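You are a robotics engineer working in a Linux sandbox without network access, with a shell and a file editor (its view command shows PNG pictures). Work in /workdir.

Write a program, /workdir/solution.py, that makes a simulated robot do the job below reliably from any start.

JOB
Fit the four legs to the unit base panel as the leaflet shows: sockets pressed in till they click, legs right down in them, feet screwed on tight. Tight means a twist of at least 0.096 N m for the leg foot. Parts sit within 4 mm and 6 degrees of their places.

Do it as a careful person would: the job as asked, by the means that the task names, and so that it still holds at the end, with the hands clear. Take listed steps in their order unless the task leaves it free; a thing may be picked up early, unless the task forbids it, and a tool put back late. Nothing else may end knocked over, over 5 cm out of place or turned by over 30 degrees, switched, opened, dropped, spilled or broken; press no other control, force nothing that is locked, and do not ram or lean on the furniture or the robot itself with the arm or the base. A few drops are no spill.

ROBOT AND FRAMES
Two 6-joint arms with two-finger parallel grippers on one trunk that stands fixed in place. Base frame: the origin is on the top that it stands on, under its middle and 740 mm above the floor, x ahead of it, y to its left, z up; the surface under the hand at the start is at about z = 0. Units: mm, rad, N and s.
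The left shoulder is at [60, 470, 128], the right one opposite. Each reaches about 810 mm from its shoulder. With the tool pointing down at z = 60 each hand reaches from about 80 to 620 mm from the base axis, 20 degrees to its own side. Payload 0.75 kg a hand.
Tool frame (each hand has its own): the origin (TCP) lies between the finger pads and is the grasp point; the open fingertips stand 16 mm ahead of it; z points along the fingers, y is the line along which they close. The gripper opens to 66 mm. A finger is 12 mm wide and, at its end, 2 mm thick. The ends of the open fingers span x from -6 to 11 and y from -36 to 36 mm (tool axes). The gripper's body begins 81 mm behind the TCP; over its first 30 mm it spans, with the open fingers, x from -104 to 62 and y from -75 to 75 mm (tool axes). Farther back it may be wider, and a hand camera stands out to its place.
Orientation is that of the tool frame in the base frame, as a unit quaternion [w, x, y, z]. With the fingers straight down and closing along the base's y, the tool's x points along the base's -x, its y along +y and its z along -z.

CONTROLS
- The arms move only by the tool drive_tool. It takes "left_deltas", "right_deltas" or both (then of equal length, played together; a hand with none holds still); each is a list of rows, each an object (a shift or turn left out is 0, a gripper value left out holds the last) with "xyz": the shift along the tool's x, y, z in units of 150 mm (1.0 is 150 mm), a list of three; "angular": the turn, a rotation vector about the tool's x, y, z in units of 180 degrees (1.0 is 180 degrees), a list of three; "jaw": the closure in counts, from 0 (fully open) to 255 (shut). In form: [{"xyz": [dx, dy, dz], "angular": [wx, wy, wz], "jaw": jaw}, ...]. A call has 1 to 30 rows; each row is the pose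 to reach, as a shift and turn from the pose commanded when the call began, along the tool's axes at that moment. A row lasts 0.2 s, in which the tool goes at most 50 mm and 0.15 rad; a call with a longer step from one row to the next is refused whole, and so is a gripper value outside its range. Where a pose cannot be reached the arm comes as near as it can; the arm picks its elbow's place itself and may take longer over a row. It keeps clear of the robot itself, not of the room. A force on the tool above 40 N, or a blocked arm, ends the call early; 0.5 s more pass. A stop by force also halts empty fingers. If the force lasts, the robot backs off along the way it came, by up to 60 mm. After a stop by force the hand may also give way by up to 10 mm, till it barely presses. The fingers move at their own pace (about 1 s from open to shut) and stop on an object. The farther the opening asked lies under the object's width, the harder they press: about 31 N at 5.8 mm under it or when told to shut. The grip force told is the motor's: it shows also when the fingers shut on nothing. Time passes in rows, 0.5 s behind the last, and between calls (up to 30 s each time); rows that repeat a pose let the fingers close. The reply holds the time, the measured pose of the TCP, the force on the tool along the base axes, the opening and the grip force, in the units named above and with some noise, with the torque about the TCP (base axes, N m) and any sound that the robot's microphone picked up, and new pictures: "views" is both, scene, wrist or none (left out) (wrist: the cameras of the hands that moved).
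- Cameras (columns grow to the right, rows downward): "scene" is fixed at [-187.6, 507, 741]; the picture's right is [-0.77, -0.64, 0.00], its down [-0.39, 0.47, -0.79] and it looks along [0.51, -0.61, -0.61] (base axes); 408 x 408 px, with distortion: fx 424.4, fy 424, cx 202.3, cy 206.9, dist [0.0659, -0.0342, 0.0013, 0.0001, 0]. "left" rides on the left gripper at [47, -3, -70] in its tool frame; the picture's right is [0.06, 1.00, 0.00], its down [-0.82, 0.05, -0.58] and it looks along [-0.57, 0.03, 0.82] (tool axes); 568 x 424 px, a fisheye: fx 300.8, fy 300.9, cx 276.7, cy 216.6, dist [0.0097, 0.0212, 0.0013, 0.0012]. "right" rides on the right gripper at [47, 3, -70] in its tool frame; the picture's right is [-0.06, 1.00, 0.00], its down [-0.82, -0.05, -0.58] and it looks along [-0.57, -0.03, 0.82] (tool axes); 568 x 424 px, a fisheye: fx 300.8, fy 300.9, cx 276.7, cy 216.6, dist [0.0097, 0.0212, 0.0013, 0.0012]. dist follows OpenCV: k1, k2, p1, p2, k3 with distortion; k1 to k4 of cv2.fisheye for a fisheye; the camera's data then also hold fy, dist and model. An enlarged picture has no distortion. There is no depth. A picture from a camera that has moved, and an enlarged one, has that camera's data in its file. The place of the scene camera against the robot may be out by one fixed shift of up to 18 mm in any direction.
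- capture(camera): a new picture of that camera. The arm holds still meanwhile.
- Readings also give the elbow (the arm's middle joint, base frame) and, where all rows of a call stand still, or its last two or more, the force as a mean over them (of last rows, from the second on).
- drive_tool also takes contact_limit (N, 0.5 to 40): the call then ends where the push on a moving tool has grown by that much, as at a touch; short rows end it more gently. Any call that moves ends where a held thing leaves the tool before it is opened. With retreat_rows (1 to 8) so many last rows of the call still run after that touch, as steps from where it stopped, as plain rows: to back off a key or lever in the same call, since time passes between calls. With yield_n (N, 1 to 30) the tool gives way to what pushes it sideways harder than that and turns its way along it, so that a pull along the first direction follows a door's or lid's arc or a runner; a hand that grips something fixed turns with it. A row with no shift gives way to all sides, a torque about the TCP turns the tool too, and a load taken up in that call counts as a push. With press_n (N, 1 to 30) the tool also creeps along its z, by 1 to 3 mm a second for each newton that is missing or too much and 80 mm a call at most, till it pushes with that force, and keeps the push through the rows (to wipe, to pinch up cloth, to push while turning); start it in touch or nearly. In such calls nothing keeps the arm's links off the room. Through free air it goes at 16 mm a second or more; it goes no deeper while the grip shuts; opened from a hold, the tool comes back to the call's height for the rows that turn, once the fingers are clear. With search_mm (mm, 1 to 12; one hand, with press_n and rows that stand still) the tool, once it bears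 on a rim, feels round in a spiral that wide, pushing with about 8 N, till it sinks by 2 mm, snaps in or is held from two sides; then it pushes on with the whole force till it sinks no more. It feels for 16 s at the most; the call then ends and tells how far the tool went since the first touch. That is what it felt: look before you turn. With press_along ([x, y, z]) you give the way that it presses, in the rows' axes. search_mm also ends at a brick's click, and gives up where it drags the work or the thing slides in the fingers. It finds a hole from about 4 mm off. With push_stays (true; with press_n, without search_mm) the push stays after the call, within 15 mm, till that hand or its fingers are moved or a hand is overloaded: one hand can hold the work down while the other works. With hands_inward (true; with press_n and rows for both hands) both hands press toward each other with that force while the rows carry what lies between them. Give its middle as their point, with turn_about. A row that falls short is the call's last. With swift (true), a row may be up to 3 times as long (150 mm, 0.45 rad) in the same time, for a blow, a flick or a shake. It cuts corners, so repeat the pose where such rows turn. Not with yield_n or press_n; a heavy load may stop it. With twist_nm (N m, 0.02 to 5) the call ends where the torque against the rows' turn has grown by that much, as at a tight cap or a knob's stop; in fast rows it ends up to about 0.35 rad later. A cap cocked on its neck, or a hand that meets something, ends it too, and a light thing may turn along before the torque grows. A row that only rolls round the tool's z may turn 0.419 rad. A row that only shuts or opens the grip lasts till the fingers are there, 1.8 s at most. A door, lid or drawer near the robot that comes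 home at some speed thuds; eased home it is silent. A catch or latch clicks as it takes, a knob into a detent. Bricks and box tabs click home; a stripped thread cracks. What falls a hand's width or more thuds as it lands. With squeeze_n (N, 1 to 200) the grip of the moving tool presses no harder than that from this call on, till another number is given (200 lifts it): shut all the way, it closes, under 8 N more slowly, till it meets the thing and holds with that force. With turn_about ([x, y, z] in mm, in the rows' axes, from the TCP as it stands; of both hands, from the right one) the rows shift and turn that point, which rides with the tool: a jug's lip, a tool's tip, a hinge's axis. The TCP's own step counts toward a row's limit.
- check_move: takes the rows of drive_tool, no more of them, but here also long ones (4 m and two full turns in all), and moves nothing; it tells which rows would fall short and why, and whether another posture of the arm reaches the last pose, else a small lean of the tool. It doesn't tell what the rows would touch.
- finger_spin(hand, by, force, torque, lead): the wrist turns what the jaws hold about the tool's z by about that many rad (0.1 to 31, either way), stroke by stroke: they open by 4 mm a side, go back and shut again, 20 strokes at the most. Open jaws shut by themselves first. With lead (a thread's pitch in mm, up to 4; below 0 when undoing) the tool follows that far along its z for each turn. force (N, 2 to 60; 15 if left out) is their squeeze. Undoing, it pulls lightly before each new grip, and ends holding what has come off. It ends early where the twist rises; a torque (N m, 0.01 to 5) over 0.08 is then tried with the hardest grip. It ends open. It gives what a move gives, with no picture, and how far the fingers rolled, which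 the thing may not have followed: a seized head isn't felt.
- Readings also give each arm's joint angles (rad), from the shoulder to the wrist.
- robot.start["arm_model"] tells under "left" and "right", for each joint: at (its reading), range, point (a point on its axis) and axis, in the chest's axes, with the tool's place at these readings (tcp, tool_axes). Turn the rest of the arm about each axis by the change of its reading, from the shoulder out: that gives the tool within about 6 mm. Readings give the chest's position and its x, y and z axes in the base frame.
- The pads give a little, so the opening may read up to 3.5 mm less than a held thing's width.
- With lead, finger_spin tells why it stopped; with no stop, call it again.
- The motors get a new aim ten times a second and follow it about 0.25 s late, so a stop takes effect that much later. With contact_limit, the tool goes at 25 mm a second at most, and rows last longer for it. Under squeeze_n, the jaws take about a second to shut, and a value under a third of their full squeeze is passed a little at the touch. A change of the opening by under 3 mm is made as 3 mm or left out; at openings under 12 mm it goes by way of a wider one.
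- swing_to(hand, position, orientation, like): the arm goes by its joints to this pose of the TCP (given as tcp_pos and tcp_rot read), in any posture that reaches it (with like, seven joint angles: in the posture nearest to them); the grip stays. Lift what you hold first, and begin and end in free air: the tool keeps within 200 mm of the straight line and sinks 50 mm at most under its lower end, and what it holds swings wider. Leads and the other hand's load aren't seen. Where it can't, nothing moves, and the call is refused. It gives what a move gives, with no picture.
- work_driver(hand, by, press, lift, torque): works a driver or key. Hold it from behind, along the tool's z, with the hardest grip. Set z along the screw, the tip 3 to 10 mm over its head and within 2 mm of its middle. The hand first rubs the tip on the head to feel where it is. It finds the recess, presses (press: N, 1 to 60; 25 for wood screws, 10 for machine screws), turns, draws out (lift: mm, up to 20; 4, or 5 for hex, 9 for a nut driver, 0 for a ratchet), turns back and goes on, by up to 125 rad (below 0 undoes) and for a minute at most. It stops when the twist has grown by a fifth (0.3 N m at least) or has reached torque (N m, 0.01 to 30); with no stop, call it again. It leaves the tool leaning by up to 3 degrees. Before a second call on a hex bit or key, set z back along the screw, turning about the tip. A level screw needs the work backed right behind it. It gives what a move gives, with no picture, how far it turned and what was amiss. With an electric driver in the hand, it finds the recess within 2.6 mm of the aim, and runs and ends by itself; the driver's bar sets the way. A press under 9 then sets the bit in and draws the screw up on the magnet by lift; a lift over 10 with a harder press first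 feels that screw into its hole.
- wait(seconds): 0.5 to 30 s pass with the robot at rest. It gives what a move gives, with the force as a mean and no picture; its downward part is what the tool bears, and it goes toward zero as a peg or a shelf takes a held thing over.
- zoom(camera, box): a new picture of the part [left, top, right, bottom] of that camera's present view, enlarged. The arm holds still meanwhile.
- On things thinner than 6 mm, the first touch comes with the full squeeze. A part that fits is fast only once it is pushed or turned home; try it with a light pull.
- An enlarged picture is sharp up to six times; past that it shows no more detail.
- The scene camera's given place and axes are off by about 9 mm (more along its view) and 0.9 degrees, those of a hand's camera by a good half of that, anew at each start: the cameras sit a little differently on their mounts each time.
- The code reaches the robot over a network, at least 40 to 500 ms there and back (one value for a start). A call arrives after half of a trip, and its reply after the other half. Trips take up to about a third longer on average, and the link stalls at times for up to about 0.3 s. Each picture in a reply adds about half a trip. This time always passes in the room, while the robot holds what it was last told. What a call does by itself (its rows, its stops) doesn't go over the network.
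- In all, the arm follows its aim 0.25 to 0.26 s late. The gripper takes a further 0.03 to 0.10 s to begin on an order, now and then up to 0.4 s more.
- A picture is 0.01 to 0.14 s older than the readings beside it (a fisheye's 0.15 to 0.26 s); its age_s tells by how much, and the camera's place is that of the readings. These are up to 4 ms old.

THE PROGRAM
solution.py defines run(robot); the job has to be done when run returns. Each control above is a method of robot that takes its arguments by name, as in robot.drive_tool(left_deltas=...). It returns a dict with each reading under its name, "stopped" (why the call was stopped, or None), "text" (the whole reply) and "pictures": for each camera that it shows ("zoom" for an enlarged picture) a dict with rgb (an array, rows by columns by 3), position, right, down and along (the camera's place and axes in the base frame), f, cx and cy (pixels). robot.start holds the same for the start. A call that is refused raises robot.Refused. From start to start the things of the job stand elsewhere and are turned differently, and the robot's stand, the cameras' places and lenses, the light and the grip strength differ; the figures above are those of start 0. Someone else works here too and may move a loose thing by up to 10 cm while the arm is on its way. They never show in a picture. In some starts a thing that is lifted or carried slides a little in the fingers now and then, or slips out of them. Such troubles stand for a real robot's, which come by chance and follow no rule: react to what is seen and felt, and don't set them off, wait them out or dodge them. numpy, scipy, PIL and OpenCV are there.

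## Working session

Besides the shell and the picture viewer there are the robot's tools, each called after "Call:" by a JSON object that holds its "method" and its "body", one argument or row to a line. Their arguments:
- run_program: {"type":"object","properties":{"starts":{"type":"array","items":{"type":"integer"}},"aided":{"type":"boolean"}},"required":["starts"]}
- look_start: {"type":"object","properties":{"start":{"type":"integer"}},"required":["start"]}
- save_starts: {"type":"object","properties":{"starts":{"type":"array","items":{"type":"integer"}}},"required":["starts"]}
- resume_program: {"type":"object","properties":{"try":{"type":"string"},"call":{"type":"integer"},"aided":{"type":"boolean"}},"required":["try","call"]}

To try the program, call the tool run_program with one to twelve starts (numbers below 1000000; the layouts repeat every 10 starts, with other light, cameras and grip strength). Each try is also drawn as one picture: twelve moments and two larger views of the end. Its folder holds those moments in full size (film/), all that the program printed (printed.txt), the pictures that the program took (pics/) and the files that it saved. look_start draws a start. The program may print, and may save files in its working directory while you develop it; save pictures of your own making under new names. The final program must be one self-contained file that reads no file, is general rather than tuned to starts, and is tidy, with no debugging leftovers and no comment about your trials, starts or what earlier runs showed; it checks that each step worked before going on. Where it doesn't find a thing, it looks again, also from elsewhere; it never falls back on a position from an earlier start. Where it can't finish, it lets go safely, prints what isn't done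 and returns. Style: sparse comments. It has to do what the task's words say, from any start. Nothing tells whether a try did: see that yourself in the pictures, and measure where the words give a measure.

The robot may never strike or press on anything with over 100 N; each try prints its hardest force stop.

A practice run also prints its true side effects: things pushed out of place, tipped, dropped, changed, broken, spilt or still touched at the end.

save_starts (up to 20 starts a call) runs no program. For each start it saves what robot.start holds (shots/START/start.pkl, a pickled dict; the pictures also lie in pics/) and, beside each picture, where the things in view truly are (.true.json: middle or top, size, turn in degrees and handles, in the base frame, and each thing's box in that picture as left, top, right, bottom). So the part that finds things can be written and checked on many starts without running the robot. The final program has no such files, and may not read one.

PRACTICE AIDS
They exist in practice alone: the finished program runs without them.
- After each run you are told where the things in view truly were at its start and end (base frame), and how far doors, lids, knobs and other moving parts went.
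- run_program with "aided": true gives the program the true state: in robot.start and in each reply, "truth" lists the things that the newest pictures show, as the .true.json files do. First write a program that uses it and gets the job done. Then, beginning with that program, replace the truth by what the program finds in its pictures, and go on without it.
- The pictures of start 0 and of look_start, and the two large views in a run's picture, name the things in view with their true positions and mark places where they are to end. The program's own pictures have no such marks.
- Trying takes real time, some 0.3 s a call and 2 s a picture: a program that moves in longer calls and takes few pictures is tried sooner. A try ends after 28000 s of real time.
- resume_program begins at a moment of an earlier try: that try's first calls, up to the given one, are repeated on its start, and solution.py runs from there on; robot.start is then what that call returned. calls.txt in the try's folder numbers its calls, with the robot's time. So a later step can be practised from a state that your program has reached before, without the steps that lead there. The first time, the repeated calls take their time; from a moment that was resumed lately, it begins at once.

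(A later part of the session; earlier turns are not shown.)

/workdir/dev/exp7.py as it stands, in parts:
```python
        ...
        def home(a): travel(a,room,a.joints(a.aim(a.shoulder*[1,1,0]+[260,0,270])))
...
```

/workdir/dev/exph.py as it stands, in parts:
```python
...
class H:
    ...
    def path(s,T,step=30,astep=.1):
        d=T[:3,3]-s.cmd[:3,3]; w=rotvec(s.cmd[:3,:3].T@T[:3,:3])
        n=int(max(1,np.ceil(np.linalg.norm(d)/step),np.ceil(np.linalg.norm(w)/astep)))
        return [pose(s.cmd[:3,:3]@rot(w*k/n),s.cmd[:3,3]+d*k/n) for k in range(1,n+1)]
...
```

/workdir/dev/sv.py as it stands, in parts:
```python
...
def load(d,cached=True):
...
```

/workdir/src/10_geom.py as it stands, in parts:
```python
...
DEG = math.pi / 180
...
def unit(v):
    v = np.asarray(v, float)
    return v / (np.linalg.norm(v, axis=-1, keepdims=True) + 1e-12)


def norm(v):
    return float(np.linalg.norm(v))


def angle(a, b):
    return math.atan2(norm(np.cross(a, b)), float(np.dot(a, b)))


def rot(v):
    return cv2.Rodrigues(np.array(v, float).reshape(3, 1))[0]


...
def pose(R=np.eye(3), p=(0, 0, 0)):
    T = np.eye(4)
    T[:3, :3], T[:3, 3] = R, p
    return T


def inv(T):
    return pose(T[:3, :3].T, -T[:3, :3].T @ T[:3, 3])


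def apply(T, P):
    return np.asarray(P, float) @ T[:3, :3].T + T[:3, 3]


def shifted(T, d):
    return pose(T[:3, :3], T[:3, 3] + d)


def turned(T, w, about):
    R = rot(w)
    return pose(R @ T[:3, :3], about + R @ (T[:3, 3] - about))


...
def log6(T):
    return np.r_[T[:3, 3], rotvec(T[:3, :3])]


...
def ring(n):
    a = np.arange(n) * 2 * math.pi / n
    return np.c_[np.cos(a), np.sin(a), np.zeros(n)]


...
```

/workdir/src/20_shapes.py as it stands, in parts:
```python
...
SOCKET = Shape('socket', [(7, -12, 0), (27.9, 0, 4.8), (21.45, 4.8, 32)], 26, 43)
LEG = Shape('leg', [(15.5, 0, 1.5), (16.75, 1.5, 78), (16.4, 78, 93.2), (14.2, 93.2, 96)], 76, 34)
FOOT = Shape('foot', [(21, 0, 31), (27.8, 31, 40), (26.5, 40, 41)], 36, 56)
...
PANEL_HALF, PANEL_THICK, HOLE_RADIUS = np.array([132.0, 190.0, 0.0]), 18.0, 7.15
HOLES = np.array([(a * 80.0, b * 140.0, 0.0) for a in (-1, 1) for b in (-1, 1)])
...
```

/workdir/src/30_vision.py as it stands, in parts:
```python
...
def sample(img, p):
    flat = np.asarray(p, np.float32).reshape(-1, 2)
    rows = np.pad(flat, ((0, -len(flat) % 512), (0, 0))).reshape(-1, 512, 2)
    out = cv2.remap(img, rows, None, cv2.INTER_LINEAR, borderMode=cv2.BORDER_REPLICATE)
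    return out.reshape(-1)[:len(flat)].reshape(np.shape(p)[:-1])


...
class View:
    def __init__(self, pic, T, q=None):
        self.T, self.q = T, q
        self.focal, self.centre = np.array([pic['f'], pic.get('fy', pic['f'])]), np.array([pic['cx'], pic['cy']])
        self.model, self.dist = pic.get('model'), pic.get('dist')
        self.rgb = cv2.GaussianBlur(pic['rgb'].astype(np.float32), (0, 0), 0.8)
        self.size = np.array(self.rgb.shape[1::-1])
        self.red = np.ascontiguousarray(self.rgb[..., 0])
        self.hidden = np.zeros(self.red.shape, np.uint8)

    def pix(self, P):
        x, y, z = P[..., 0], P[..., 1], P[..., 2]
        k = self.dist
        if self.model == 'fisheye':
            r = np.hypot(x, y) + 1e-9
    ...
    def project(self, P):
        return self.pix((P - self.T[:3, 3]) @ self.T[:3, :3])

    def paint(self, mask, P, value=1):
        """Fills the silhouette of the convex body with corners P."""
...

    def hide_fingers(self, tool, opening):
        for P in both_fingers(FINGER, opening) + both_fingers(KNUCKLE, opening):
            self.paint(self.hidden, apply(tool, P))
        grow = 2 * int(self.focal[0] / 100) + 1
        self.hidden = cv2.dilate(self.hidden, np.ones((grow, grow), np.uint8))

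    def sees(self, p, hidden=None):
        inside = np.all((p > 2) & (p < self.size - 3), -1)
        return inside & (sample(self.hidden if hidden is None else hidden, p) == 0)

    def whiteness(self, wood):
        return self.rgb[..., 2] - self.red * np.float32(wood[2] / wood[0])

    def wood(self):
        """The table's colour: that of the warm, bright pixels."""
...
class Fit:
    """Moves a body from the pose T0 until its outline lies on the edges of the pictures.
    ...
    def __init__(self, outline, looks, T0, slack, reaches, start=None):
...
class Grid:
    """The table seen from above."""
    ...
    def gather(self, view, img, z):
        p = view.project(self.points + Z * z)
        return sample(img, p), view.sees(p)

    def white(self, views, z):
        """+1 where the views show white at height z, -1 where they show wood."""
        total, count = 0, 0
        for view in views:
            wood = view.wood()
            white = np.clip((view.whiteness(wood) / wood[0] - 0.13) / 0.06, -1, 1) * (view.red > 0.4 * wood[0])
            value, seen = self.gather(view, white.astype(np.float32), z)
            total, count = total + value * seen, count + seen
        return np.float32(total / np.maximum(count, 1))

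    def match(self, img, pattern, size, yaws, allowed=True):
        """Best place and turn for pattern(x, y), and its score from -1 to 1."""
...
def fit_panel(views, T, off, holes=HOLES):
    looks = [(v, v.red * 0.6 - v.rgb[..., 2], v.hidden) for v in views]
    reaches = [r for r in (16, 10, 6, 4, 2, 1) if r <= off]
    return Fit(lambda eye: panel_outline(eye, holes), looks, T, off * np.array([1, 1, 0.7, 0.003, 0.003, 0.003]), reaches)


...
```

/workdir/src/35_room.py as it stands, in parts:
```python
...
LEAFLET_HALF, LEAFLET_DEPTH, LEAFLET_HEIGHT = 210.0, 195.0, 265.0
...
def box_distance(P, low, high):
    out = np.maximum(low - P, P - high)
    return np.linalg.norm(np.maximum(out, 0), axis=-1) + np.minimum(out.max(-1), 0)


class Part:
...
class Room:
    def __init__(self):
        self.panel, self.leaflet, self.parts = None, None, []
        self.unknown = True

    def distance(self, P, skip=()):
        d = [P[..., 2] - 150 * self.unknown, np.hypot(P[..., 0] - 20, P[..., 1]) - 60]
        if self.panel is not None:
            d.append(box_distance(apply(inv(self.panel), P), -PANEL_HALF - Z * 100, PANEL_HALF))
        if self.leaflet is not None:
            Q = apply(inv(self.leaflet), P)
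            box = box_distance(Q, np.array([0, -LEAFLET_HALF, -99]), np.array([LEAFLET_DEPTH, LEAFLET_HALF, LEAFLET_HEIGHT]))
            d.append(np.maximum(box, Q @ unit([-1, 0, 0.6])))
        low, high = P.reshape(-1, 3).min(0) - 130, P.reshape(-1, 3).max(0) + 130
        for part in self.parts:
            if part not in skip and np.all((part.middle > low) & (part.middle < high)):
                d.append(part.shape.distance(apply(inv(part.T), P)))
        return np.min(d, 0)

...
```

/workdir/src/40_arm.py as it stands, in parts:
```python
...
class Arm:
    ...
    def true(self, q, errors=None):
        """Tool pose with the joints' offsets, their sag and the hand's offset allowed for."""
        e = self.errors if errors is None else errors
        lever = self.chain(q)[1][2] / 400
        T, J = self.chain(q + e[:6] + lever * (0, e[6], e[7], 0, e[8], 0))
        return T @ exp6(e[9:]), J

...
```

View /workdir/v/z.png

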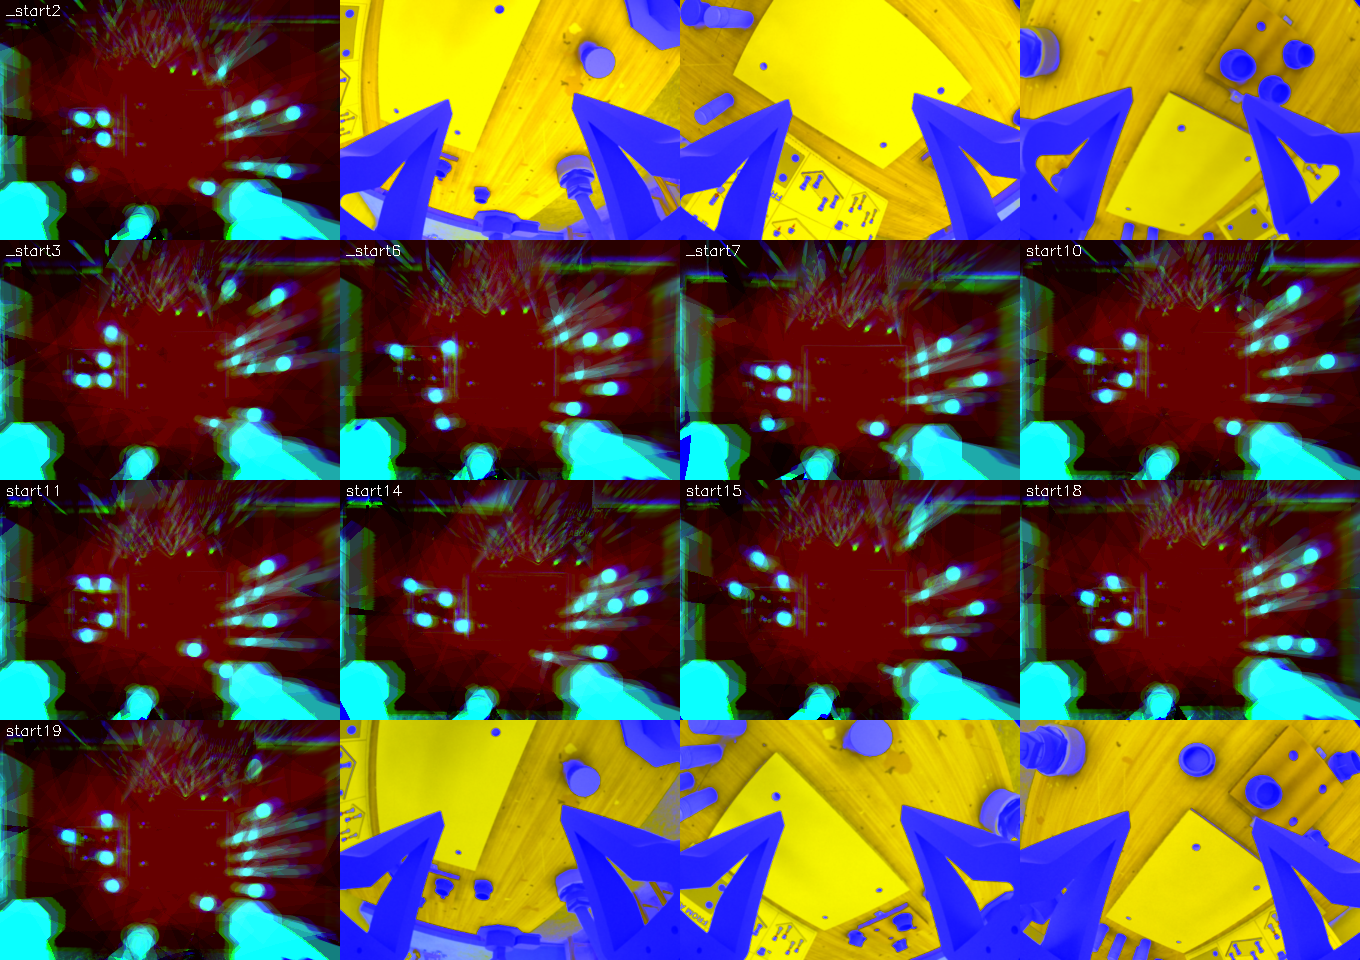

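```bash
cd /workdir; cat > src/37_find.py <<'E'


# ---------------------------------------------------------------- finding things

# Ways a part can rest: (shape, lean in degrees, bonus for being the usual way).
STANCES = [(SOCKET, 0, 0.05), (SOCKET, 14, 0), (SOCKET, 29, 0.05), (SOCKET, 103, 0), (SOCKET, 180, 0),
           (LEG, 0, 0.05), (LEG, 90, 0), (FOOT, 0, 0.05), (FOOT, 77.5, 0), (FOOT, 180, 0)]


def leaflet_pattern(x, y):
    outside = np.maximum(-x, abs(y) - LEAFLET_HALF)
    return np.where(x < 28, np.where(outside < 0, 1.0, -1.0 * (outside < 16)), 0) * (1 + 3 * (abs(y) > LEAFLET_HALF - 20))


def search_leaflet(views, panel):
    grid = Grid((200, 900), (-700, 500), 4.0)
    beside = box_distance(apply(inv(panel), grid.points) * (1, 1, 0), -PANEL_HALF - Z, PANEL_HALF + Z) > 10
    score, T = grid.match(grid.white(views, 0) * beside, leaflet_pattern, 240, np.arange(-30, 31, 2) * DEG, beside)
    return T if score > 0.3 else None


def contrast(shape, T, views, shifts=np.zeros((1, 3))):
    """How well the outline parts dark from light, -2 to 1, for each shift of the pose; and the weight of that evidence."""
    total, weight = np.zeros(len(shifts)), np.zeros(len(shifts))
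    for view in views:
        eye, middle = view.T[:3, 3], apply(T, shape.middle)
        P, N = shape.outline(apply(inv(T), eye))
        moved = (view.project(middle + shifts) - view.project(middle))[:, None]
        margin = 1 + norm(middle - eye) / 220
        inner, outer = (view.project(apply(T, P[::3] + side * margin * N[::3])) + moved for side in (-1, 1))
        seen = view.sees(inner) & view.sees(outer)
        inside = sample(view.dark, inner)
        total += np.sum((2 * inside - 1 - sample(view.dark, outer)) * seen, 1) / len(inner[0])
        weight += seen.mean(1)
    return total / (weight + 0.1), weight


def best_views(views, p, n=5):
    around = p + np.vstack([ring(8) * 25, ring(8) * 25 + Z * 30])
    merit = [view.sees(view.project(around)).mean() ** 2 / norm(view.T[:3, 3] - p) for view in views]
    return [views[i] for i in np.argsort(merit)[::-1][:n] if merit[i] > 0.4 / 600]


def fit_part(shape, T, views, off, tilt):
    looks = [(v, v.red, v.hidden) for v in views]
    middle = pose(p=shape.middle)

    def outline(eye):
        P, N = shape.outline(eye + shape.middle)
        return P - shape.middle, N

    fit = Fit(outline, looks, T @ middle, [off, off, min(off, 4), tilt, tilt, 0.01], [r for r in (12, 8, 5, 3, 1.5, 0.8) if r <= off])
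    fit.T = fit.T @ inv(middle)
    return fit


def spots(views, room):
    """Places where all views show something dark a little above the table."""
    grid = Grid((-60, 900), (-800, 600), 4.0)
    best = 0
    for z in (22, 40):
        total, count = 0, 0
        for view in views:
            value, seen = grid.gather(view, view.dark, z)
            seen &= np.linalg.norm(grid.points - view.T[:3, 3], axis=-1) < 600
            total, count = total + value * seen, count + seen
        best = np.maximum(best, cv2.blur(np.float32(total / (count + 0.3)), (5, 5)))
    best = best * (room.fixed(grid.points + Z * 30) > 10)
    found = []
    while best.max() > 0.6 and len(found) < 40:
        found.append(grid.points[np.unravel_index(best.argmax(), best.shape)])
        best = best * (np.linalg.norm(grid.points - found[-1], axis=-1) > 36)
    return found


def identify(spot, views, shapes):
    """The part that best explains a dark spot, with its score."""
    views = best_views(views, spot + Z * 20)
    shifts = Grid((-18, 19), (-18, 19), 3.0).points.reshape(-1, 3)
    tried = []
    for shape, lean, bonus in STANCES:
        if shape not in shapes or not views:
            continue
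        for yaw in np.arange(0, 360, 30 if 0 < lean < 180 else 360) * DEG:
            R = rot(Z * yaw) @ rot(Y * lean * DEG)
            rest = -(shape.rims @ R[2]).min()
            for z in {rest, rest + PANEL_THICK, rest if lean else PANEL_THICK}:
                T = pose(R, spot - R @ shape.middle * (1, 1, 0) + Z * z)
                score = contrast(shape, T, views[:3], shifts)[0]
                tried.append((score.max() + bonus, bonus, shape, shifted(T, shifts[score.argmax()]), 0.15 if 0 < lean < 180 else 0.01))
    best = (0, None)
    for _, bonus, shape, T, tilt in sorted(tried, key=lambda t: -t[0])[:6]:
        fit = fit_part(shape, T, views, 5, tilt)
        score, weight = contrast(shape, fit.T, views)
        score = (score[0] + fit.support) / 2 + bonus
        if score > best[0] and weight[0] > 1.2:
            best = (score, Part(shape, fit.T))
    return best
E
python3 - <<'E'
s=open('src/35_room.py').read()
a=s.index("    def distance(self, P, skip=()):"); b=s.index("        low, high = P.reshape")
s=s[:a]+'''    def fixed(self, P):
        """Distance to the table, the panel, the leaflet and the robot's feet."""
        d = [P[..., 2] - 150 * self.unknown, np.hypot(P[..., 0] - 20, P[..., 1]) - 60]
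        for shoulder in self.shoulders:
            d.append(np.maximum(np.linalg.norm((P - shoulder)[..., :2], axis=-1) - 115, P[..., 2] - 130))
        if self.panel is not None:
            d.append(box_distance(apply(inv(self.panel), P), -PANEL_HALF - Z * 100, PANEL_HALF))
        if self.leaflet is not None:
            Q = apply(inv(self.leaflet), P)
            box = box_distance(Q, np.array([0, -LEAFLET_HALF, -99]), np.array([LEAFLET_DEPTH, LEAFLET_HALF, LEAFLET_HEIGHT]))
            d.append(np.maximum(box, Q @ unit([-1, 0, 0.72])))
        return np.min(d, 0)

    def distance(self, P, skip=()):
        d = [self.fixed(P)]
'''+s[b:]
s=s.replace("    def __init__(self):\n        self.panel","    def __init__(self, shoulders):\n        self.shoulders = shoulders\n        self.panel")
open('src/35_room.py','w').write(s)
s=open('src/30_vision.py').read()
s=s.replace('''        self.hidden = np.zeros(self.red.shape, np.uint8)
''','''        self.hidden = np.zeros(self.red.shape, np.uint8)
        wood = self.wood()
        paleness = (self.rgb[..., 2] - self.red * wood[2] / wood[0]) / wood[0]
        self.white = np.float32(np.clip((paleness - 0.13) / 0.06, -1, 1) * (self.red > 0.4 * wood[0]))
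        self.dark = np.float32(np.clip((0.6 + np.clip(paleness, 0, 0.22) - self.red / wood[0]) / 0.16, 0, 1))
''').replace('''    def whiteness(self, wood):
        return self.rgb[..., 2] - self.red * np.float32(wood[2] / wood[0])

''','').replace('''            wood = view.wood()
            white = np.clip((view.whiteness(wood) / wood[0] - 0.13) / 0.06, -1, 1) * (view.red > 0.4 * wood[0])
            value, seen = self.gather(view, white.astype(np.float32), z)
''','''            value, seen = self.gather(view, view.white, z)
''')
open('src/30_vision.py','w').write(s)
E
cat > dev/c4.py <<'E'
exec(open('/workdir/dev/sv.py').read().split("if __name__")[0])
for d in sorted(glob.glob('/workdir/runs/01[12]_*'))[eval('slice(%s)'%sys.argv[1])]:
    arms,vs,panel,tr=load(d); t0=time.time()
    room=Room([a.shoulder for a in arms]); room.unknown=False; room.panel=panel
    room.leaflet=search_leaflet(vs,panel)
    lt=[t for t in tr if t['name']=='leaflet'][0]
    print(d[-7:],'leaflet',apply(room.leaflet,[96,0,0])[:2]-lt['centre'][:2],round(log6(room.leaflet)[5]/DEG-lt['yaw']-90))
    sp=spots(vs,room); res=[]
    for s in sp:
        sc,p=identify(s,vs,(SOCKET,LEG,FOOT))
        if p is None: res.append('none'); continue
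        t=min(tr,key=lambda t:norm(np.array(t['centre'])-p.middle)); e=p.middle-t['centre']; tilt=angle(p.T[:3,2],Z)/DEG
        good=p.shape.name in t['name'].split()[-1] and norm(e[:2])<16 and abs(e[2])<4 and abs(tilt-t['tilt'])<7
        res.append('%.2f'%sc if good else '[%.2f %s %d %s]'%(sc,p.shape.name,tilt,p.middle.round()))
    print('   ',len(sp),' '.join(res),'%.0fs'%(time.time()-t0))
E
python3 dev/c4.py 0,5 > v/a.txt & python3 dev/c4.py 5,10 > v/b.txt; wait; cat v/a.txt v/b.txt
```

```text
_start2 leaflet [ 9.47 11.97] 1
    37 0.83 0.63 0.86 0.87 0.77 0.83 0.86 0.78 0.73 0.73 0.72 0.73 0.75 [0.10 foot 75 [435. 596.  43.]] 0.68 [0.19 leg 0 [323. 572.  68.]] 0.70 [0.51 socket 27 [ 146. -277.   25.]] [0.17 leg 0 [402. 570.  49.]] [0.10 socket 104 [449. 598.  44.]] 0.62 [0.20 leg 0 [271. 570.  49.]] 0.75 0.69 [0.06 socket 28 [485. 597.  24.]] none none none [0.19 foot 0 [267. 581.  20.]] none [0.14 foot 0 [247. 581.  20.]] [0.21 leg 0 [351. 570.  49.]] [0.20 leg 91 [ 646. -329.   14.]] [0.19 socket 28 [411. 137.  41.]] none [0.16 socket 0 [523. 575.  18.]] none 28s
_start3 leaflet [2.77 4.3 ] -1
    40 0.99 1.02 0.86 0.98 0.89 0.89 0.90 0.96 0.92 0.99 0.84 0.43 [0.17 foot 0 [299. 578.  19.]] [0.11 socket 28 [431. 593.  21.]] 0.89 1.03 1.03 none [0.15 socket 28 [481. 592.  23.]] 0.91 [0.22 leg 0 [326. 567.  47.]] [0.41 socket 22 [ 201. -462.   22.]] [0.08 socket 27 [398. 595.  20.]] 0.40 [0.30 socket 102 [ 700. -357.   27.]] 0.97 [0.24 foot 0 [280. 578.  19.]] [0.12 socket 29 [501. 595.  23.]] [0.30 socket 179 [ 683. -551.   22.]] 0.99 none none none none none none [0.23 foot 0 [259. 577.  19.]] [0.19 socket 24 [243. 576.  23.]] [0.16 socket 99 [-41.  32.  46.]] [0.05 foot 80 [544. 576.  22.]] 29s
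_start6 leaflet [10.77 -4.3 ] -1
    40 0.73 0.73 0.90 0.32 0.73 0.79 0.91 0.94 0.74 0.97 0.63 0.83 0.97 0.68 0.95 0.99 none [0.04 leg 90 [ 553. -816.   12.]] none [0.44 socket 0 [453. 333.  26.]] 0.74 [0.45 foot 179 [ 304. -530.   19.]] [0.17 leg 90 [376. 608.  14.]] [0.22 leg 89 [356. 609.  14.]] [0.28 socket 106 [ 502. -448.   28.]] none none none none none none none none [0.29 socket 179 [ 487. -439.   38.]] [0.19 leg 89 [258. 606.  35.]] [0.21 socket 107 [168. 152.  26.]] [0.19 leg 94 [ 607. -332.   18.]] none none none 30s
_start7 leaflet [-6.53 -3.03] -1
    40 0.64 0.65 0.75 0.77 0.80 0.78 0.72 0.64 0.66 0.94 0.80 0.69 0.81 [0.12 socket 30 [405. 594.  23.]] 0.81 [0.14 socket 26 [375. 591.  22.]] [0.39 socket 26 [ 339. -644.   23.]] [0.28 foot 0 [309. 579.  16.]] [0.11 socket 32 [504. 586.  22.]] 0.77 0.74 [0.36 socket 29 [ 145. -234.   24.]] [0.16 foot 0 [308. 579.  18.]] [0.28 socket 29 [-53.   1.  25.]] [0.33 leg 91 [-45.  20.  16.]] [0.20 leg 81 [290. 568.  15.]] [0.11 foot 0 [536. 578.  19.]] [0.27 foot 0 [267. 578.  15.]] [0.10 socket 26 [425. 590.  23.]] 0.80 [0.11 leg 0 [608. 564.  48.]] [0.15 socket 30 [389. 577.  42.]] [0.20 foot 0 [536. 579.  18.]] [0.25 foot 0 [249. 577.  16.]] 0.63 none [0.38 socket 22 [ -77. -417.   21.]] none [0.12 leg 92 [556. 594.  15.]] none 30s
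start10 leaflet [-2. -5.] -1
    40 0.98 0.86 0.96 0.76 0.94 0.94 0.85 0.94 0.91 0.80 0.86 [0.20 leg 0 [404. 564.  46.]] [0.15 leg 89 [420. 576.  35.]] [0.12 leg 0 [322. 578.  67.]] 0.99 [0.52 socket 24 [ 413. -673.   25.]] [0.37 socket 99 [ 676. -536.   27.]] [0.21 leg 0 [333. 565.  46.]] [0.21 leg 90 [-30.  35.  35.]] 0.95 [0.15 socket 28 [488. 592.  24.]] [0.14 leg 90 [454. 576.  35.]] [0.26 leg 89 [244. 565.  14.]] 0.81 0.68 [0.49 socket 26 [ 492. -487.   23.]] none [0.24 socket 26 [226. 574.  23.]] none [0.35 socket 179 [ 693. -536.   23.]] 0.95 none none none [0.16 leg 89 [295. 565.  14.]] none [0.12 foot 0 [529. 589.  26.]] [0.24 socket 26 [-65.  45.  41.]] none none 30s
start11 leaflet [ 1.47 -4.97] 0
    40 0.92 0.73 0.94 0.90 0.79 0.79 0.81 0.92 0.76 0.88 [0.45 socket 32 [ 554. -510.   22.]] 0.83 0.91 [0.19 leg 90 [444. 575.  34.]] [0.18 leg 0 [406. 564.  47.]] [0.16 leg 90 [446. 575.  34.]] [0.22 leg 0 [335. 564.  47.]] [0.13 socket 33 [489. 587.  24.]] [0.30 socket 0 [490. 137.  21.]] 0.91 0.76 [0.24 foot 0 [287. 574.  17.]] none [0.26 socket 102 [ 217. -211.   30.]] [0.30 socket 38 [ 128. -345.   22.]] [0.17 socket 29 [275. 576.  21.]] [0.21 leg 0 [362. 564.  47.]] [0.51 socket 28 [ 336. -522.   26.]] [0.25 leg 90 [472. 185.  31.]] none [0.18 leg 0 [315. 584.  65.]] [0.20 socket 26 [251. 573.  23.]] none none none none none [0.10 socket 27 [527. 591.  22.]] none [0.21 socket 101 [488. 226.  26.]] 30s
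start14 leaflet [ -1.06 -11.35] -2
    40 0.80 0.96 0.75 0.85 0.81 0.80 0.91 0.76 0.79 0.90 [0.13 socket 25 [394. 589.  39.]] 0.68 0.80 [0.49 socket 28 [ 399. -544.   23.]] 0.76 [0.12 socket 32 [431. 589.  40.]] 0.74 [0.29 leg 0 [330. 566.  46.]] [0.19 foot 0 [304. 577.  24.]] [0.08 socket 27 [490. 592.  24.]] [0.10 socket 35 [528. 591.  40.]] [0.24 socket 30 [222. 579.  21.]] [0.29 leg 0 [224. 567.  46.]] [0.21 socket 29 [253. 579.  21.]] [0.22 socket 30 [281. 579.  21.]] [0.48 foot 179 [ 520. -520.   20.]] 0.81 [0.40 socket 0 [476. 273.  21.]] 0.56 none [0.24 leg 0 [326. 566.  46.]] [0.17 socket 30 [529. 587.  39.]] none [0.39 socket 13 [426. 141.  23.]] 0.81 [0.08 socket 29 [550. 573.  22.]] none none none none 29s
start15 leaflet [7.77 1.3 ] 0
    40 0.63 0.52 0.89 0.70 0.71 0.79 0.88 0.87 0.70 0.83 [0.11 socket 24 [397. 600.  21.]] [0.35 leg 90 [ 702. -392.   15.]] [0.10 leg 91 [445. 581.  32.]] 0.79 0.82 [0.21 leg 90 [ 715. -399.   19.]] [0.18 foot 0 [310. 582.  22.]] [0.31 leg 0 [336. 571.  46.]] [0.13 leg 93 [425. 581.  33.]] 0.63 [0.07 foot 0 [487. 595.  23.]] [0.40 socket 0 [ 389. -633.   21.]] [0.21 leg 0 [276. 572.  45.]] [0.39 socket 32 [ 244. -523.   21.]] [0.64 socket 8 [464. 336.  20.]] none [0.33 socket 179 [593. 247.  23.]] [0.24 leg 0 [299. 571.  45.]] [0.11 socket 30 [530. 594.  25.]] [0.20 socket 26 [243. 580.  20.]] [0.17 socket 11 [488. 147.  22.]] none 0.37 none [0.10 leg 91 [ 760. -418.   16.]] [0.11 leg 0 [ 662. -370.   64.]] none [0.02 leg 92 [ 784. -408.   17.]] none [0.14 leg 89 [551. 564.  13.]] 30s
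start18 leaflet [14.47  8.97] 0
    40 0.91 0.74 0.81 0.66 0.83 [0.88 foot 0 [ 495. -513.   21.]] 0.74 0.70 0.92 [0.15 leg 0 [310. 589.  64.]] [0.20 foot 79 [387. 576.  27.]] [0.21 leg 90 [416. 583.  38.]] [0.92 foot 0 [ 592. -604.   20.]] 0.64 [0.23 leg 0 [340. 568.  47.]] [0.18 leg 89 [453. 583.  38.]] [0.65 foot 0 [ 236. -594.   21.]] 0.63 [0.15 socket 32 [522. 597.  40.]] 0.72 0.40 [0.47 socket 179 [ 598. -606.   23.]] none [0.88 foot 0 [ 495. -513.   21.]] [0.21 leg 0 [275. 567.  45.]] [0.19 foot 0 [228. 577.  22.]] [0.26 leg 0 [223. 566.  45.]] [0.43 socket 12 [273. 224.  23.]] [0.14 socket 29 [538. 588.  22.]] 0.87 [0.20 leg 88 [558. 604.  13.]] [0.39 socket 0 [ 236. -600.   19.]] none none [0.32 socket 101 [ 591. -598.   26.]] none [0.24 socket 0 [603. 582.  19.]] none [0.23 socket 103 [ 146. -419.   25.]] [0.16 leg 0 [315. 568.  47.]] 30s
start19 leaflet [10.94 -9.35] 0
    40 0.87 1.00 0.74 0.93 0.87 0.74 0.75 0.94 0.83 0.86 0.70 [0.48 socket 24 [ 538. -498.   21.]] 0.60 [0.16 leg 0 [321. 579.  67.]] 0.72 0.54 [0.25 leg 89 [440. 571.  34.]] [0.20 leg 90 [473. 571.  34.]] [0.25 leg 0 [340. 559.  48.]] [0.23 leg 0 [414. 559.  48.]] [0.06 socket 179 [ 692. -455.   37.]] [0.24 socket 26 [-39.  -1.  23.]] [0.19 socket 179 [ 715. -466.   25.]] 0.68 [0.53 socket 17 [ 161. -267.   25.]] 0.46 [0.11 leg 87 [387. 580.  34.]] [0.09 socket 0 [536. 587.  28.]] none [0.44 socket 28 [ -34. -389.   43.]] none none [0.23 socket 29 [-46.  39.  23.]] none none [0.20 leg 0 [254. 559.  49.]] none none [0.14 socket 25 [317. 572.  26.]] none 30s
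```

```bash
cd /workdir; cat > dev/c5.py <<'E'
exec(open('/workdir/dev/sv.py').read().split("if __name__")[0])
if not os.path.exists('v/sights.pkl'):
    data=[]
    for d in sorted(glob.glob('/workdir/runs/01[12]_*')):
        arms,vs,panel,tr=load(d)
        P=pose(p=np.array([t for t in tr if 'panel' in t['name']][0]['centre'])+[0,0,9])
        for a,own in zip(arms,(vs[:12],vs[12:])):
            S=[]
            for v in own:
                f=fit_panel([v],panel,10)
                if f.support>.85 and f.count>120: S.append((v.q,inv(a.true(v.q)[0])@f.T,f.cov))
            a.robot=None; data.append((d[-7:],{k:v for k,v in a.__dict__.items() if k!='reply'},S,P))
    pickle.dump(data,open('v/sights.pkl','wb'))
data=pickle.load(open('v/sights.pkl','rb'))
play=np.diag(np.r_[1,1,1,np.full(3,.15*DEG)]**2)*.25
base=np.r_[np.array([2,0.7,0.7,3,3,3,0.4,0.4,0.4])*DEG,1,1,1.5,np.array([1,1,1])*DEG]
variants={'base':{}, 'hand':{'h':4}, 'links':{'l':4}, 'basexyz':{'b':5},'basetilt':{'t':1},'scale':{'s':.02},'j23':{'j':3},'axes':{'a':1.5}}
for name,var in variants.items():
  out=[];ex=[]
  for tag,dic,S,P in data:
    a=Arm.__new__(Arm); a.__dict__.update(dic); pts=a.points.copy(); home=a.home.copy(); axes=a.axes.copy()
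    sl=base.copy(); sl[9:12]*=var.get('h',1); sl[[1,2,6,7,8]]*=var.get('j',1)
    extra=np.r_[[var.get('l',0)]*2,[var.get('b',0)]*3,[var.get('t',0)*DEG]*2,var.get('s',0),[var.get('a',0)*DEG]*4]
    Ws=[np.linalg.cholesky(np.linalg.inv(c+play)).T for q,s,c in S]
    def res(x):
        e=x[15:]*extra; a.points=pts.copy(); a.home=home.copy(); a.axes=axes.copy()
        u=unit(pts[2]-pts[1])*e[0]; f=unit(pts[4]-pts[2])*e[1]
        a.points[2:]+=u; a.points[4:]+=f; a.home[:3,3]+=u+f
        a.axes[1]=rot(X*e[8])@axes[1]; a.axes[2]=rot(X*e[9]+Z*e[10])@axes[2]; a.axes[4]=rot(X*e[11])@axes[4]
        B=turned(pose(p=e[2:5]),np.r_[e[5:7],0],a.shoulder)
        r=[]
        for (q,s,c),W in zip(S,Ws):
            C=inv(a.mount)@s; C[:3,3]*=1+e[7]
            r.append(W@log6(inv(B@a.true(q,x[:15]*sl)[0]@a.mount@C)@P))
        return np.concatenate(r+[x])
    r=least_squares(res,np.r_[a.errors/sl,np.zeros(12)],max_nfev=6); out.append(np.sqrt(np.mean(r.fun[:-27]**2)))
    ex.append(np.r_[r.x[:15]*sl,r.x[15:]*extra])
  print('%-8s'%name,np.round(out,1),np.mean(out).round(2))
  ex=np.array(ex); sc=np.r_[[57.3]*9,1,1,1,[57.3]*3,1,1,1,1,1,57.3,57.3,100,[57.3]*4]
  keep=ex.std(0)>0
  print('      mean',(ex.mean(0)*sc)[keep].round(1)); print('      std ',(ex.std(0)*sc)[keep].round(1))
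E
time python3 dev/c5.py
```

```text
base     [2.9 1.4 0.7 0.8 1.7 2.3 2.8 1.6 1.3 0.8 0.8 1.  1.5 1.4 1.8 2.1 4.1 1.2 0.9 2. ] 1.67
      mean [ 0.4 -0.1  0.4 -0.4 -0.8  0.4  0.   0.2 -0.   0.2 -0.1 -0.6 -0.2 -0.2 -0.1]
      std  [1.  1.1 1.3 2.8 1.5 1.7 0.4 0.6 0.5 1.1 1.3 0.8 0.2 0.2 0.2]
hand     [2.9 1.4 0.7 0.8 1.7 2.3 2.8 1.6 1.3 0.8 0.8 1.  1.5 1.4 1.8 2.1 4.1 1.2 0.9 2. ] 1.66
      mean [ 0.4 -0.1  0.5 -0.4 -0.9  0.4  0.   0.2 -0.   0.2 -0.1 -0.8 -0.2 -0.2 -0.1]
      std  [1.  1.  1.2 2.8 1.5 1.7 0.3 0.6 0.5 1.2 1.4 1.1 0.2 0.2 0.2]
links    [2.8 1.4 0.6 0.7 1.6 2.  2.6 1.5 1.3 0.8 0.8 0.9 1.4 1.3 1.7 1.9 4.  1.1 0.9 1.8] 1.57
      mean [ 0.4  0.2  0.1 -0.4 -0.7  0.4  0.1  0.2 -0.   0.  -0.1 -1.  -0.2 -0.1 -0.1 -0.9 -0.7]
      std  [1.1 0.3 0.4 2.8 1.5 1.7 0.1 0.2 0.3 0.8 1.3 0.7 0.2 0.2 0.2 1.  3.8]
basexyz  [0.9 1.  0.6 0.6 0.8 0.9 1.2 1.2 0.8 0.7 0.6 0.8 0.8 0.7 0.7 0.9 1.  1.  0.5 0.8] 0.81
      mean [ 0.2  0.2  0.  -0.4 -0.8  0.3  0.1  0.   0.1 -0.1  0.4 -0.5 -0.1 -0.1 -0.1 -2.9 -0.6 -0.2]
      std  [0.9 0.2 0.3 2.9 1.4 1.6 0.1 0.1 0.1 0.2 0.4 0.5 0.2 0.2 0.2 5.8 2.8 1.4]
basetilt [2.4 1.1 0.6 0.8 1.4 2.2 2.6 1.4 0.9 0.7 0.8 0.8 1.3 1.3 1.6 1.9 3.3 0.6 0.7 1.9] 1.41
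      mean [ 0.4 -0.4  0.4 -0.3 -0.8  0.4  0.   0.2  0.   0.3 -0.  -0.6 -0.2 -0.2 -0.1  0.1  0.2]
      std  [1.  1.3 1.  2.8 1.4 1.7 0.3 0.5 0.3 1.3 1.3 0.8 0.2 0.2 0.2 0.4 0.6]
scale    [2.4 1.4 0.6 0.8 1.5 2.1 2.5 1.5 1.2 0.8 0.7 1.  1.3 1.4 1.7 2.1 3.1 1.2 0.6 1.8] 1.48
      mean [ 0.4 -0.   0.4 -0.4 -0.9  0.4  0.   0.2  0.   0.  -0.  -0.4 -0.2 -0.2 -0.1 -0.2]
      std  [1.  0.9 1.  2.8 1.6 1.7 0.3 0.4 0.4 0.3 1.3 1.7 0.2 0.2 0.2 0.7]
j23      [2.8 1.4 0.7 0.8 1.6 2.2 2.7 1.5 1.3 0.8 0.8 1.  1.5 1.4 1.8 2.1 4.  1.2 0.9 2. ] 1.62
      mean [ 0.4 -0.1  0.6 -0.4 -0.8  0.4  0.   0.5 -0.3  0.2 -0.1 -0.6 -0.2 -0.2 -0.1]
      std  [1.1 1.2 1.9 2.8 1.5 1.7 0.4 1.5 1.7 1.  1.3 1.  0.2 0.2 0.2]
axes     [2.8 1.2 0.6 0.8 1.6 2.1 2.5 1.4 1.3 0.7 0.8 0.9 1.5 1.2 1.7 1.8 4.  1.  0.9 1.8] 1.53
      mean [ 0.4 -0.1  0.4 -0.4 -0.8  0.4  0.   0.2 -0.   0.1  0.  -0.6 -0.1 -0.2 -0.1  0.2  0.1 -0.  -0. ]
      std  [1.1 1.1 1.2 2.9 1.5 1.7 0.4 0.6 0.5 1.1 1.  0.6 0.2 0.2 0.2 0.7 0.7 0.2 0.3]
real	1m10.619s
user	1m10.610s
sys	0m0.160s
```

```bash
cd /workdir; python3 - <<'E'
s=open('src/37_find.py').read()
a=s.index("def spots(views, room):"); b=s.index("def identify(")
s=s[:a]+s[b:]
s=s.replace('''        score = (score[0] + fit.support) / 2 + bonus
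        if score > best[0] and weight[0] > 1.2:
            best = (score, Part(shape, fit.T))
    return best
''','''        score = 0.7 * score[0] + 0.3 * fit.support + bonus
        if score > best[0] and weight[0] > 1.2:
            best = (score, Part(shape, fit.T))
    return best


def search_parts(views, room):
    """Adds the parts that the room still lacks, trying the places where all views show something dark."""
    grid = Grid((-60, 900), (-800, 560), 4.0)
    allowed = room.fixed(grid.points + Z * 30) > 10
    layers = [[(v, v.project(grid.points + Z * z), np.linalg.norm(grid.points - v.T[:3, 3], axis=-1) < 600) for v in views]
              for z in (22, 40)]
    new = list(room.parts)
    for attempt in range(36):
        shapes = [shape for shape in (SOCKET, LEG, FOOT) if sum(p.shape is shape for p in room.parts) < len(HOLES)]
        if not shapes:
            return True
        if new or not attempt:
            for view, part in itertools.product(views, new):
                view.hide(part.shape, part.T)
            filled, new = 0, []
            for layer in layers:
                seen = np.array([view.sees(p) & near for view, p, near in layer])
                dark = np.array([sample(view.dark, p) for view, p, near in layer])
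                filled = np.maximum(filled, cv2.blur(np.float32((dark * seen).sum(0) / (seen.sum(0) + 0.5)), (6, 6)))
        i = np.unravel_index((filled * allowed).argmax(), filled.shape)
        if filled[i] < 0.5:
            break
        spot = grid.points[i]
        score, part = identify(spot, views, shapes)
        if part and score > 0.25 and norm((part.middle - spot)[:2]) > 10:
            score, part = max((score, part), identify(part.middle * (1, 1, 0), views, shapes), key=lambda r: r[0])
        allowed &= np.linalg.norm(grid.points - spot, axis=-1) > 24
        if DEBUG: print(spot[:2], filled[i].round(2), round(score, 2), part and (part.shape.name, round(angle(part.T[:3, 2], Z) / DEG), part.middle.round()))
        if score > 0.55:
            room.parts.append(part)
            new.append(part)
    return len(room.parts) == 3 * len(HOLES)
''')
open('src/37_find.py','w').write(s)
s=open('src/30_vision.py').read()
s=s.replace('''    def hide_fingers(''','''    def hide(self, shape, T):
        for rims in shape.rims:
            middle = rims.mean(0)
            self.paint(self.hidden, apply(T, rims + np.sign(rims - middle) * Z + unit((rims - middle) * (1, 1, 0)) * 2))

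    def hide_fingers(''')
open('src/30_vision.py','w').write(s)
E
cat > dev/c4.py <<'E'
exec(open('/workdir/dev/sv.py').read().split("if __name__")[0])
DEBUG=len(sys.argv)>2
for d in sorted(glob.glob('/workdir/runs/01[12]_*'))[eval('slice(%s)'%sys.argv[1])]:
    arms,vs,panel,tr=load(d); t0=time.time()
    room=Room([a.shoulder for a in arms]); room.unknown=False; room.panel=panel
    room.leaflet=search_leaflet(vs,panel)
    off=panel[:3,3]-[t for t in tr if 'panel' in t['name']][0]['centre']-[0,0,9]
    ok=search_parts(vs,room); res=[]
    for p in room.parts:
        t=min(tr,key=lambda t:norm(np.array(t['centre'])-p.middle)); e=p.middle-t['centre']-off; tilt=angle(p.T[:3,2],Z)/DEG
        good=p.shape.name in t['name'].split()[-1] and norm(e[:2])<10 and abs(e[2])<4 and abs(tilt-t['tilt'])<7
        res.append('%.0f'%norm(e) if good else '[%s %d %s]'%(p.shape.name,tilt,p.middle.round()))
    print(d[-7:],ok,len(res),' '.join(res),'%.0fs'%(time.time()-t0))
E
python3 dev/c4.py 0,5 > v/a.txt & python3 dev/c4.py 5,10 > v/b.txt; wait; cat v/a.txt v/b.txt
```

```text
_start2 True 12 3 2 4 4 3 4 6 2 4 2 3 6 14s
_start3 True 12 1 1 1 1 2 1 1 2 2 2 2 2 12s
_start6 True 12 1 3 2 2 2 3 3 3 4 3 3 2 17s
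_start7 True 12 1 6 1 7 0 0 1 5 1 1 8 1 15s
start10 True 12 2 2 3 2 2 2 2 1 3 2 3 2 14s
start11 True 12 1 2 2 2 3 1 2 2 1 1 2 2 12s
start14 True 12 5 4 2 6 2 1 2 1 2 5 4 2 14s
start15 False 10 3 2 2 2 3 3 4 1 3 2 26s
start18 True 12 6 7 3 9 4 5 8 4 3 7 4 5 13s
start19 False 11 3 2 4 4 4 5 4 4 5 4 4 22s
```

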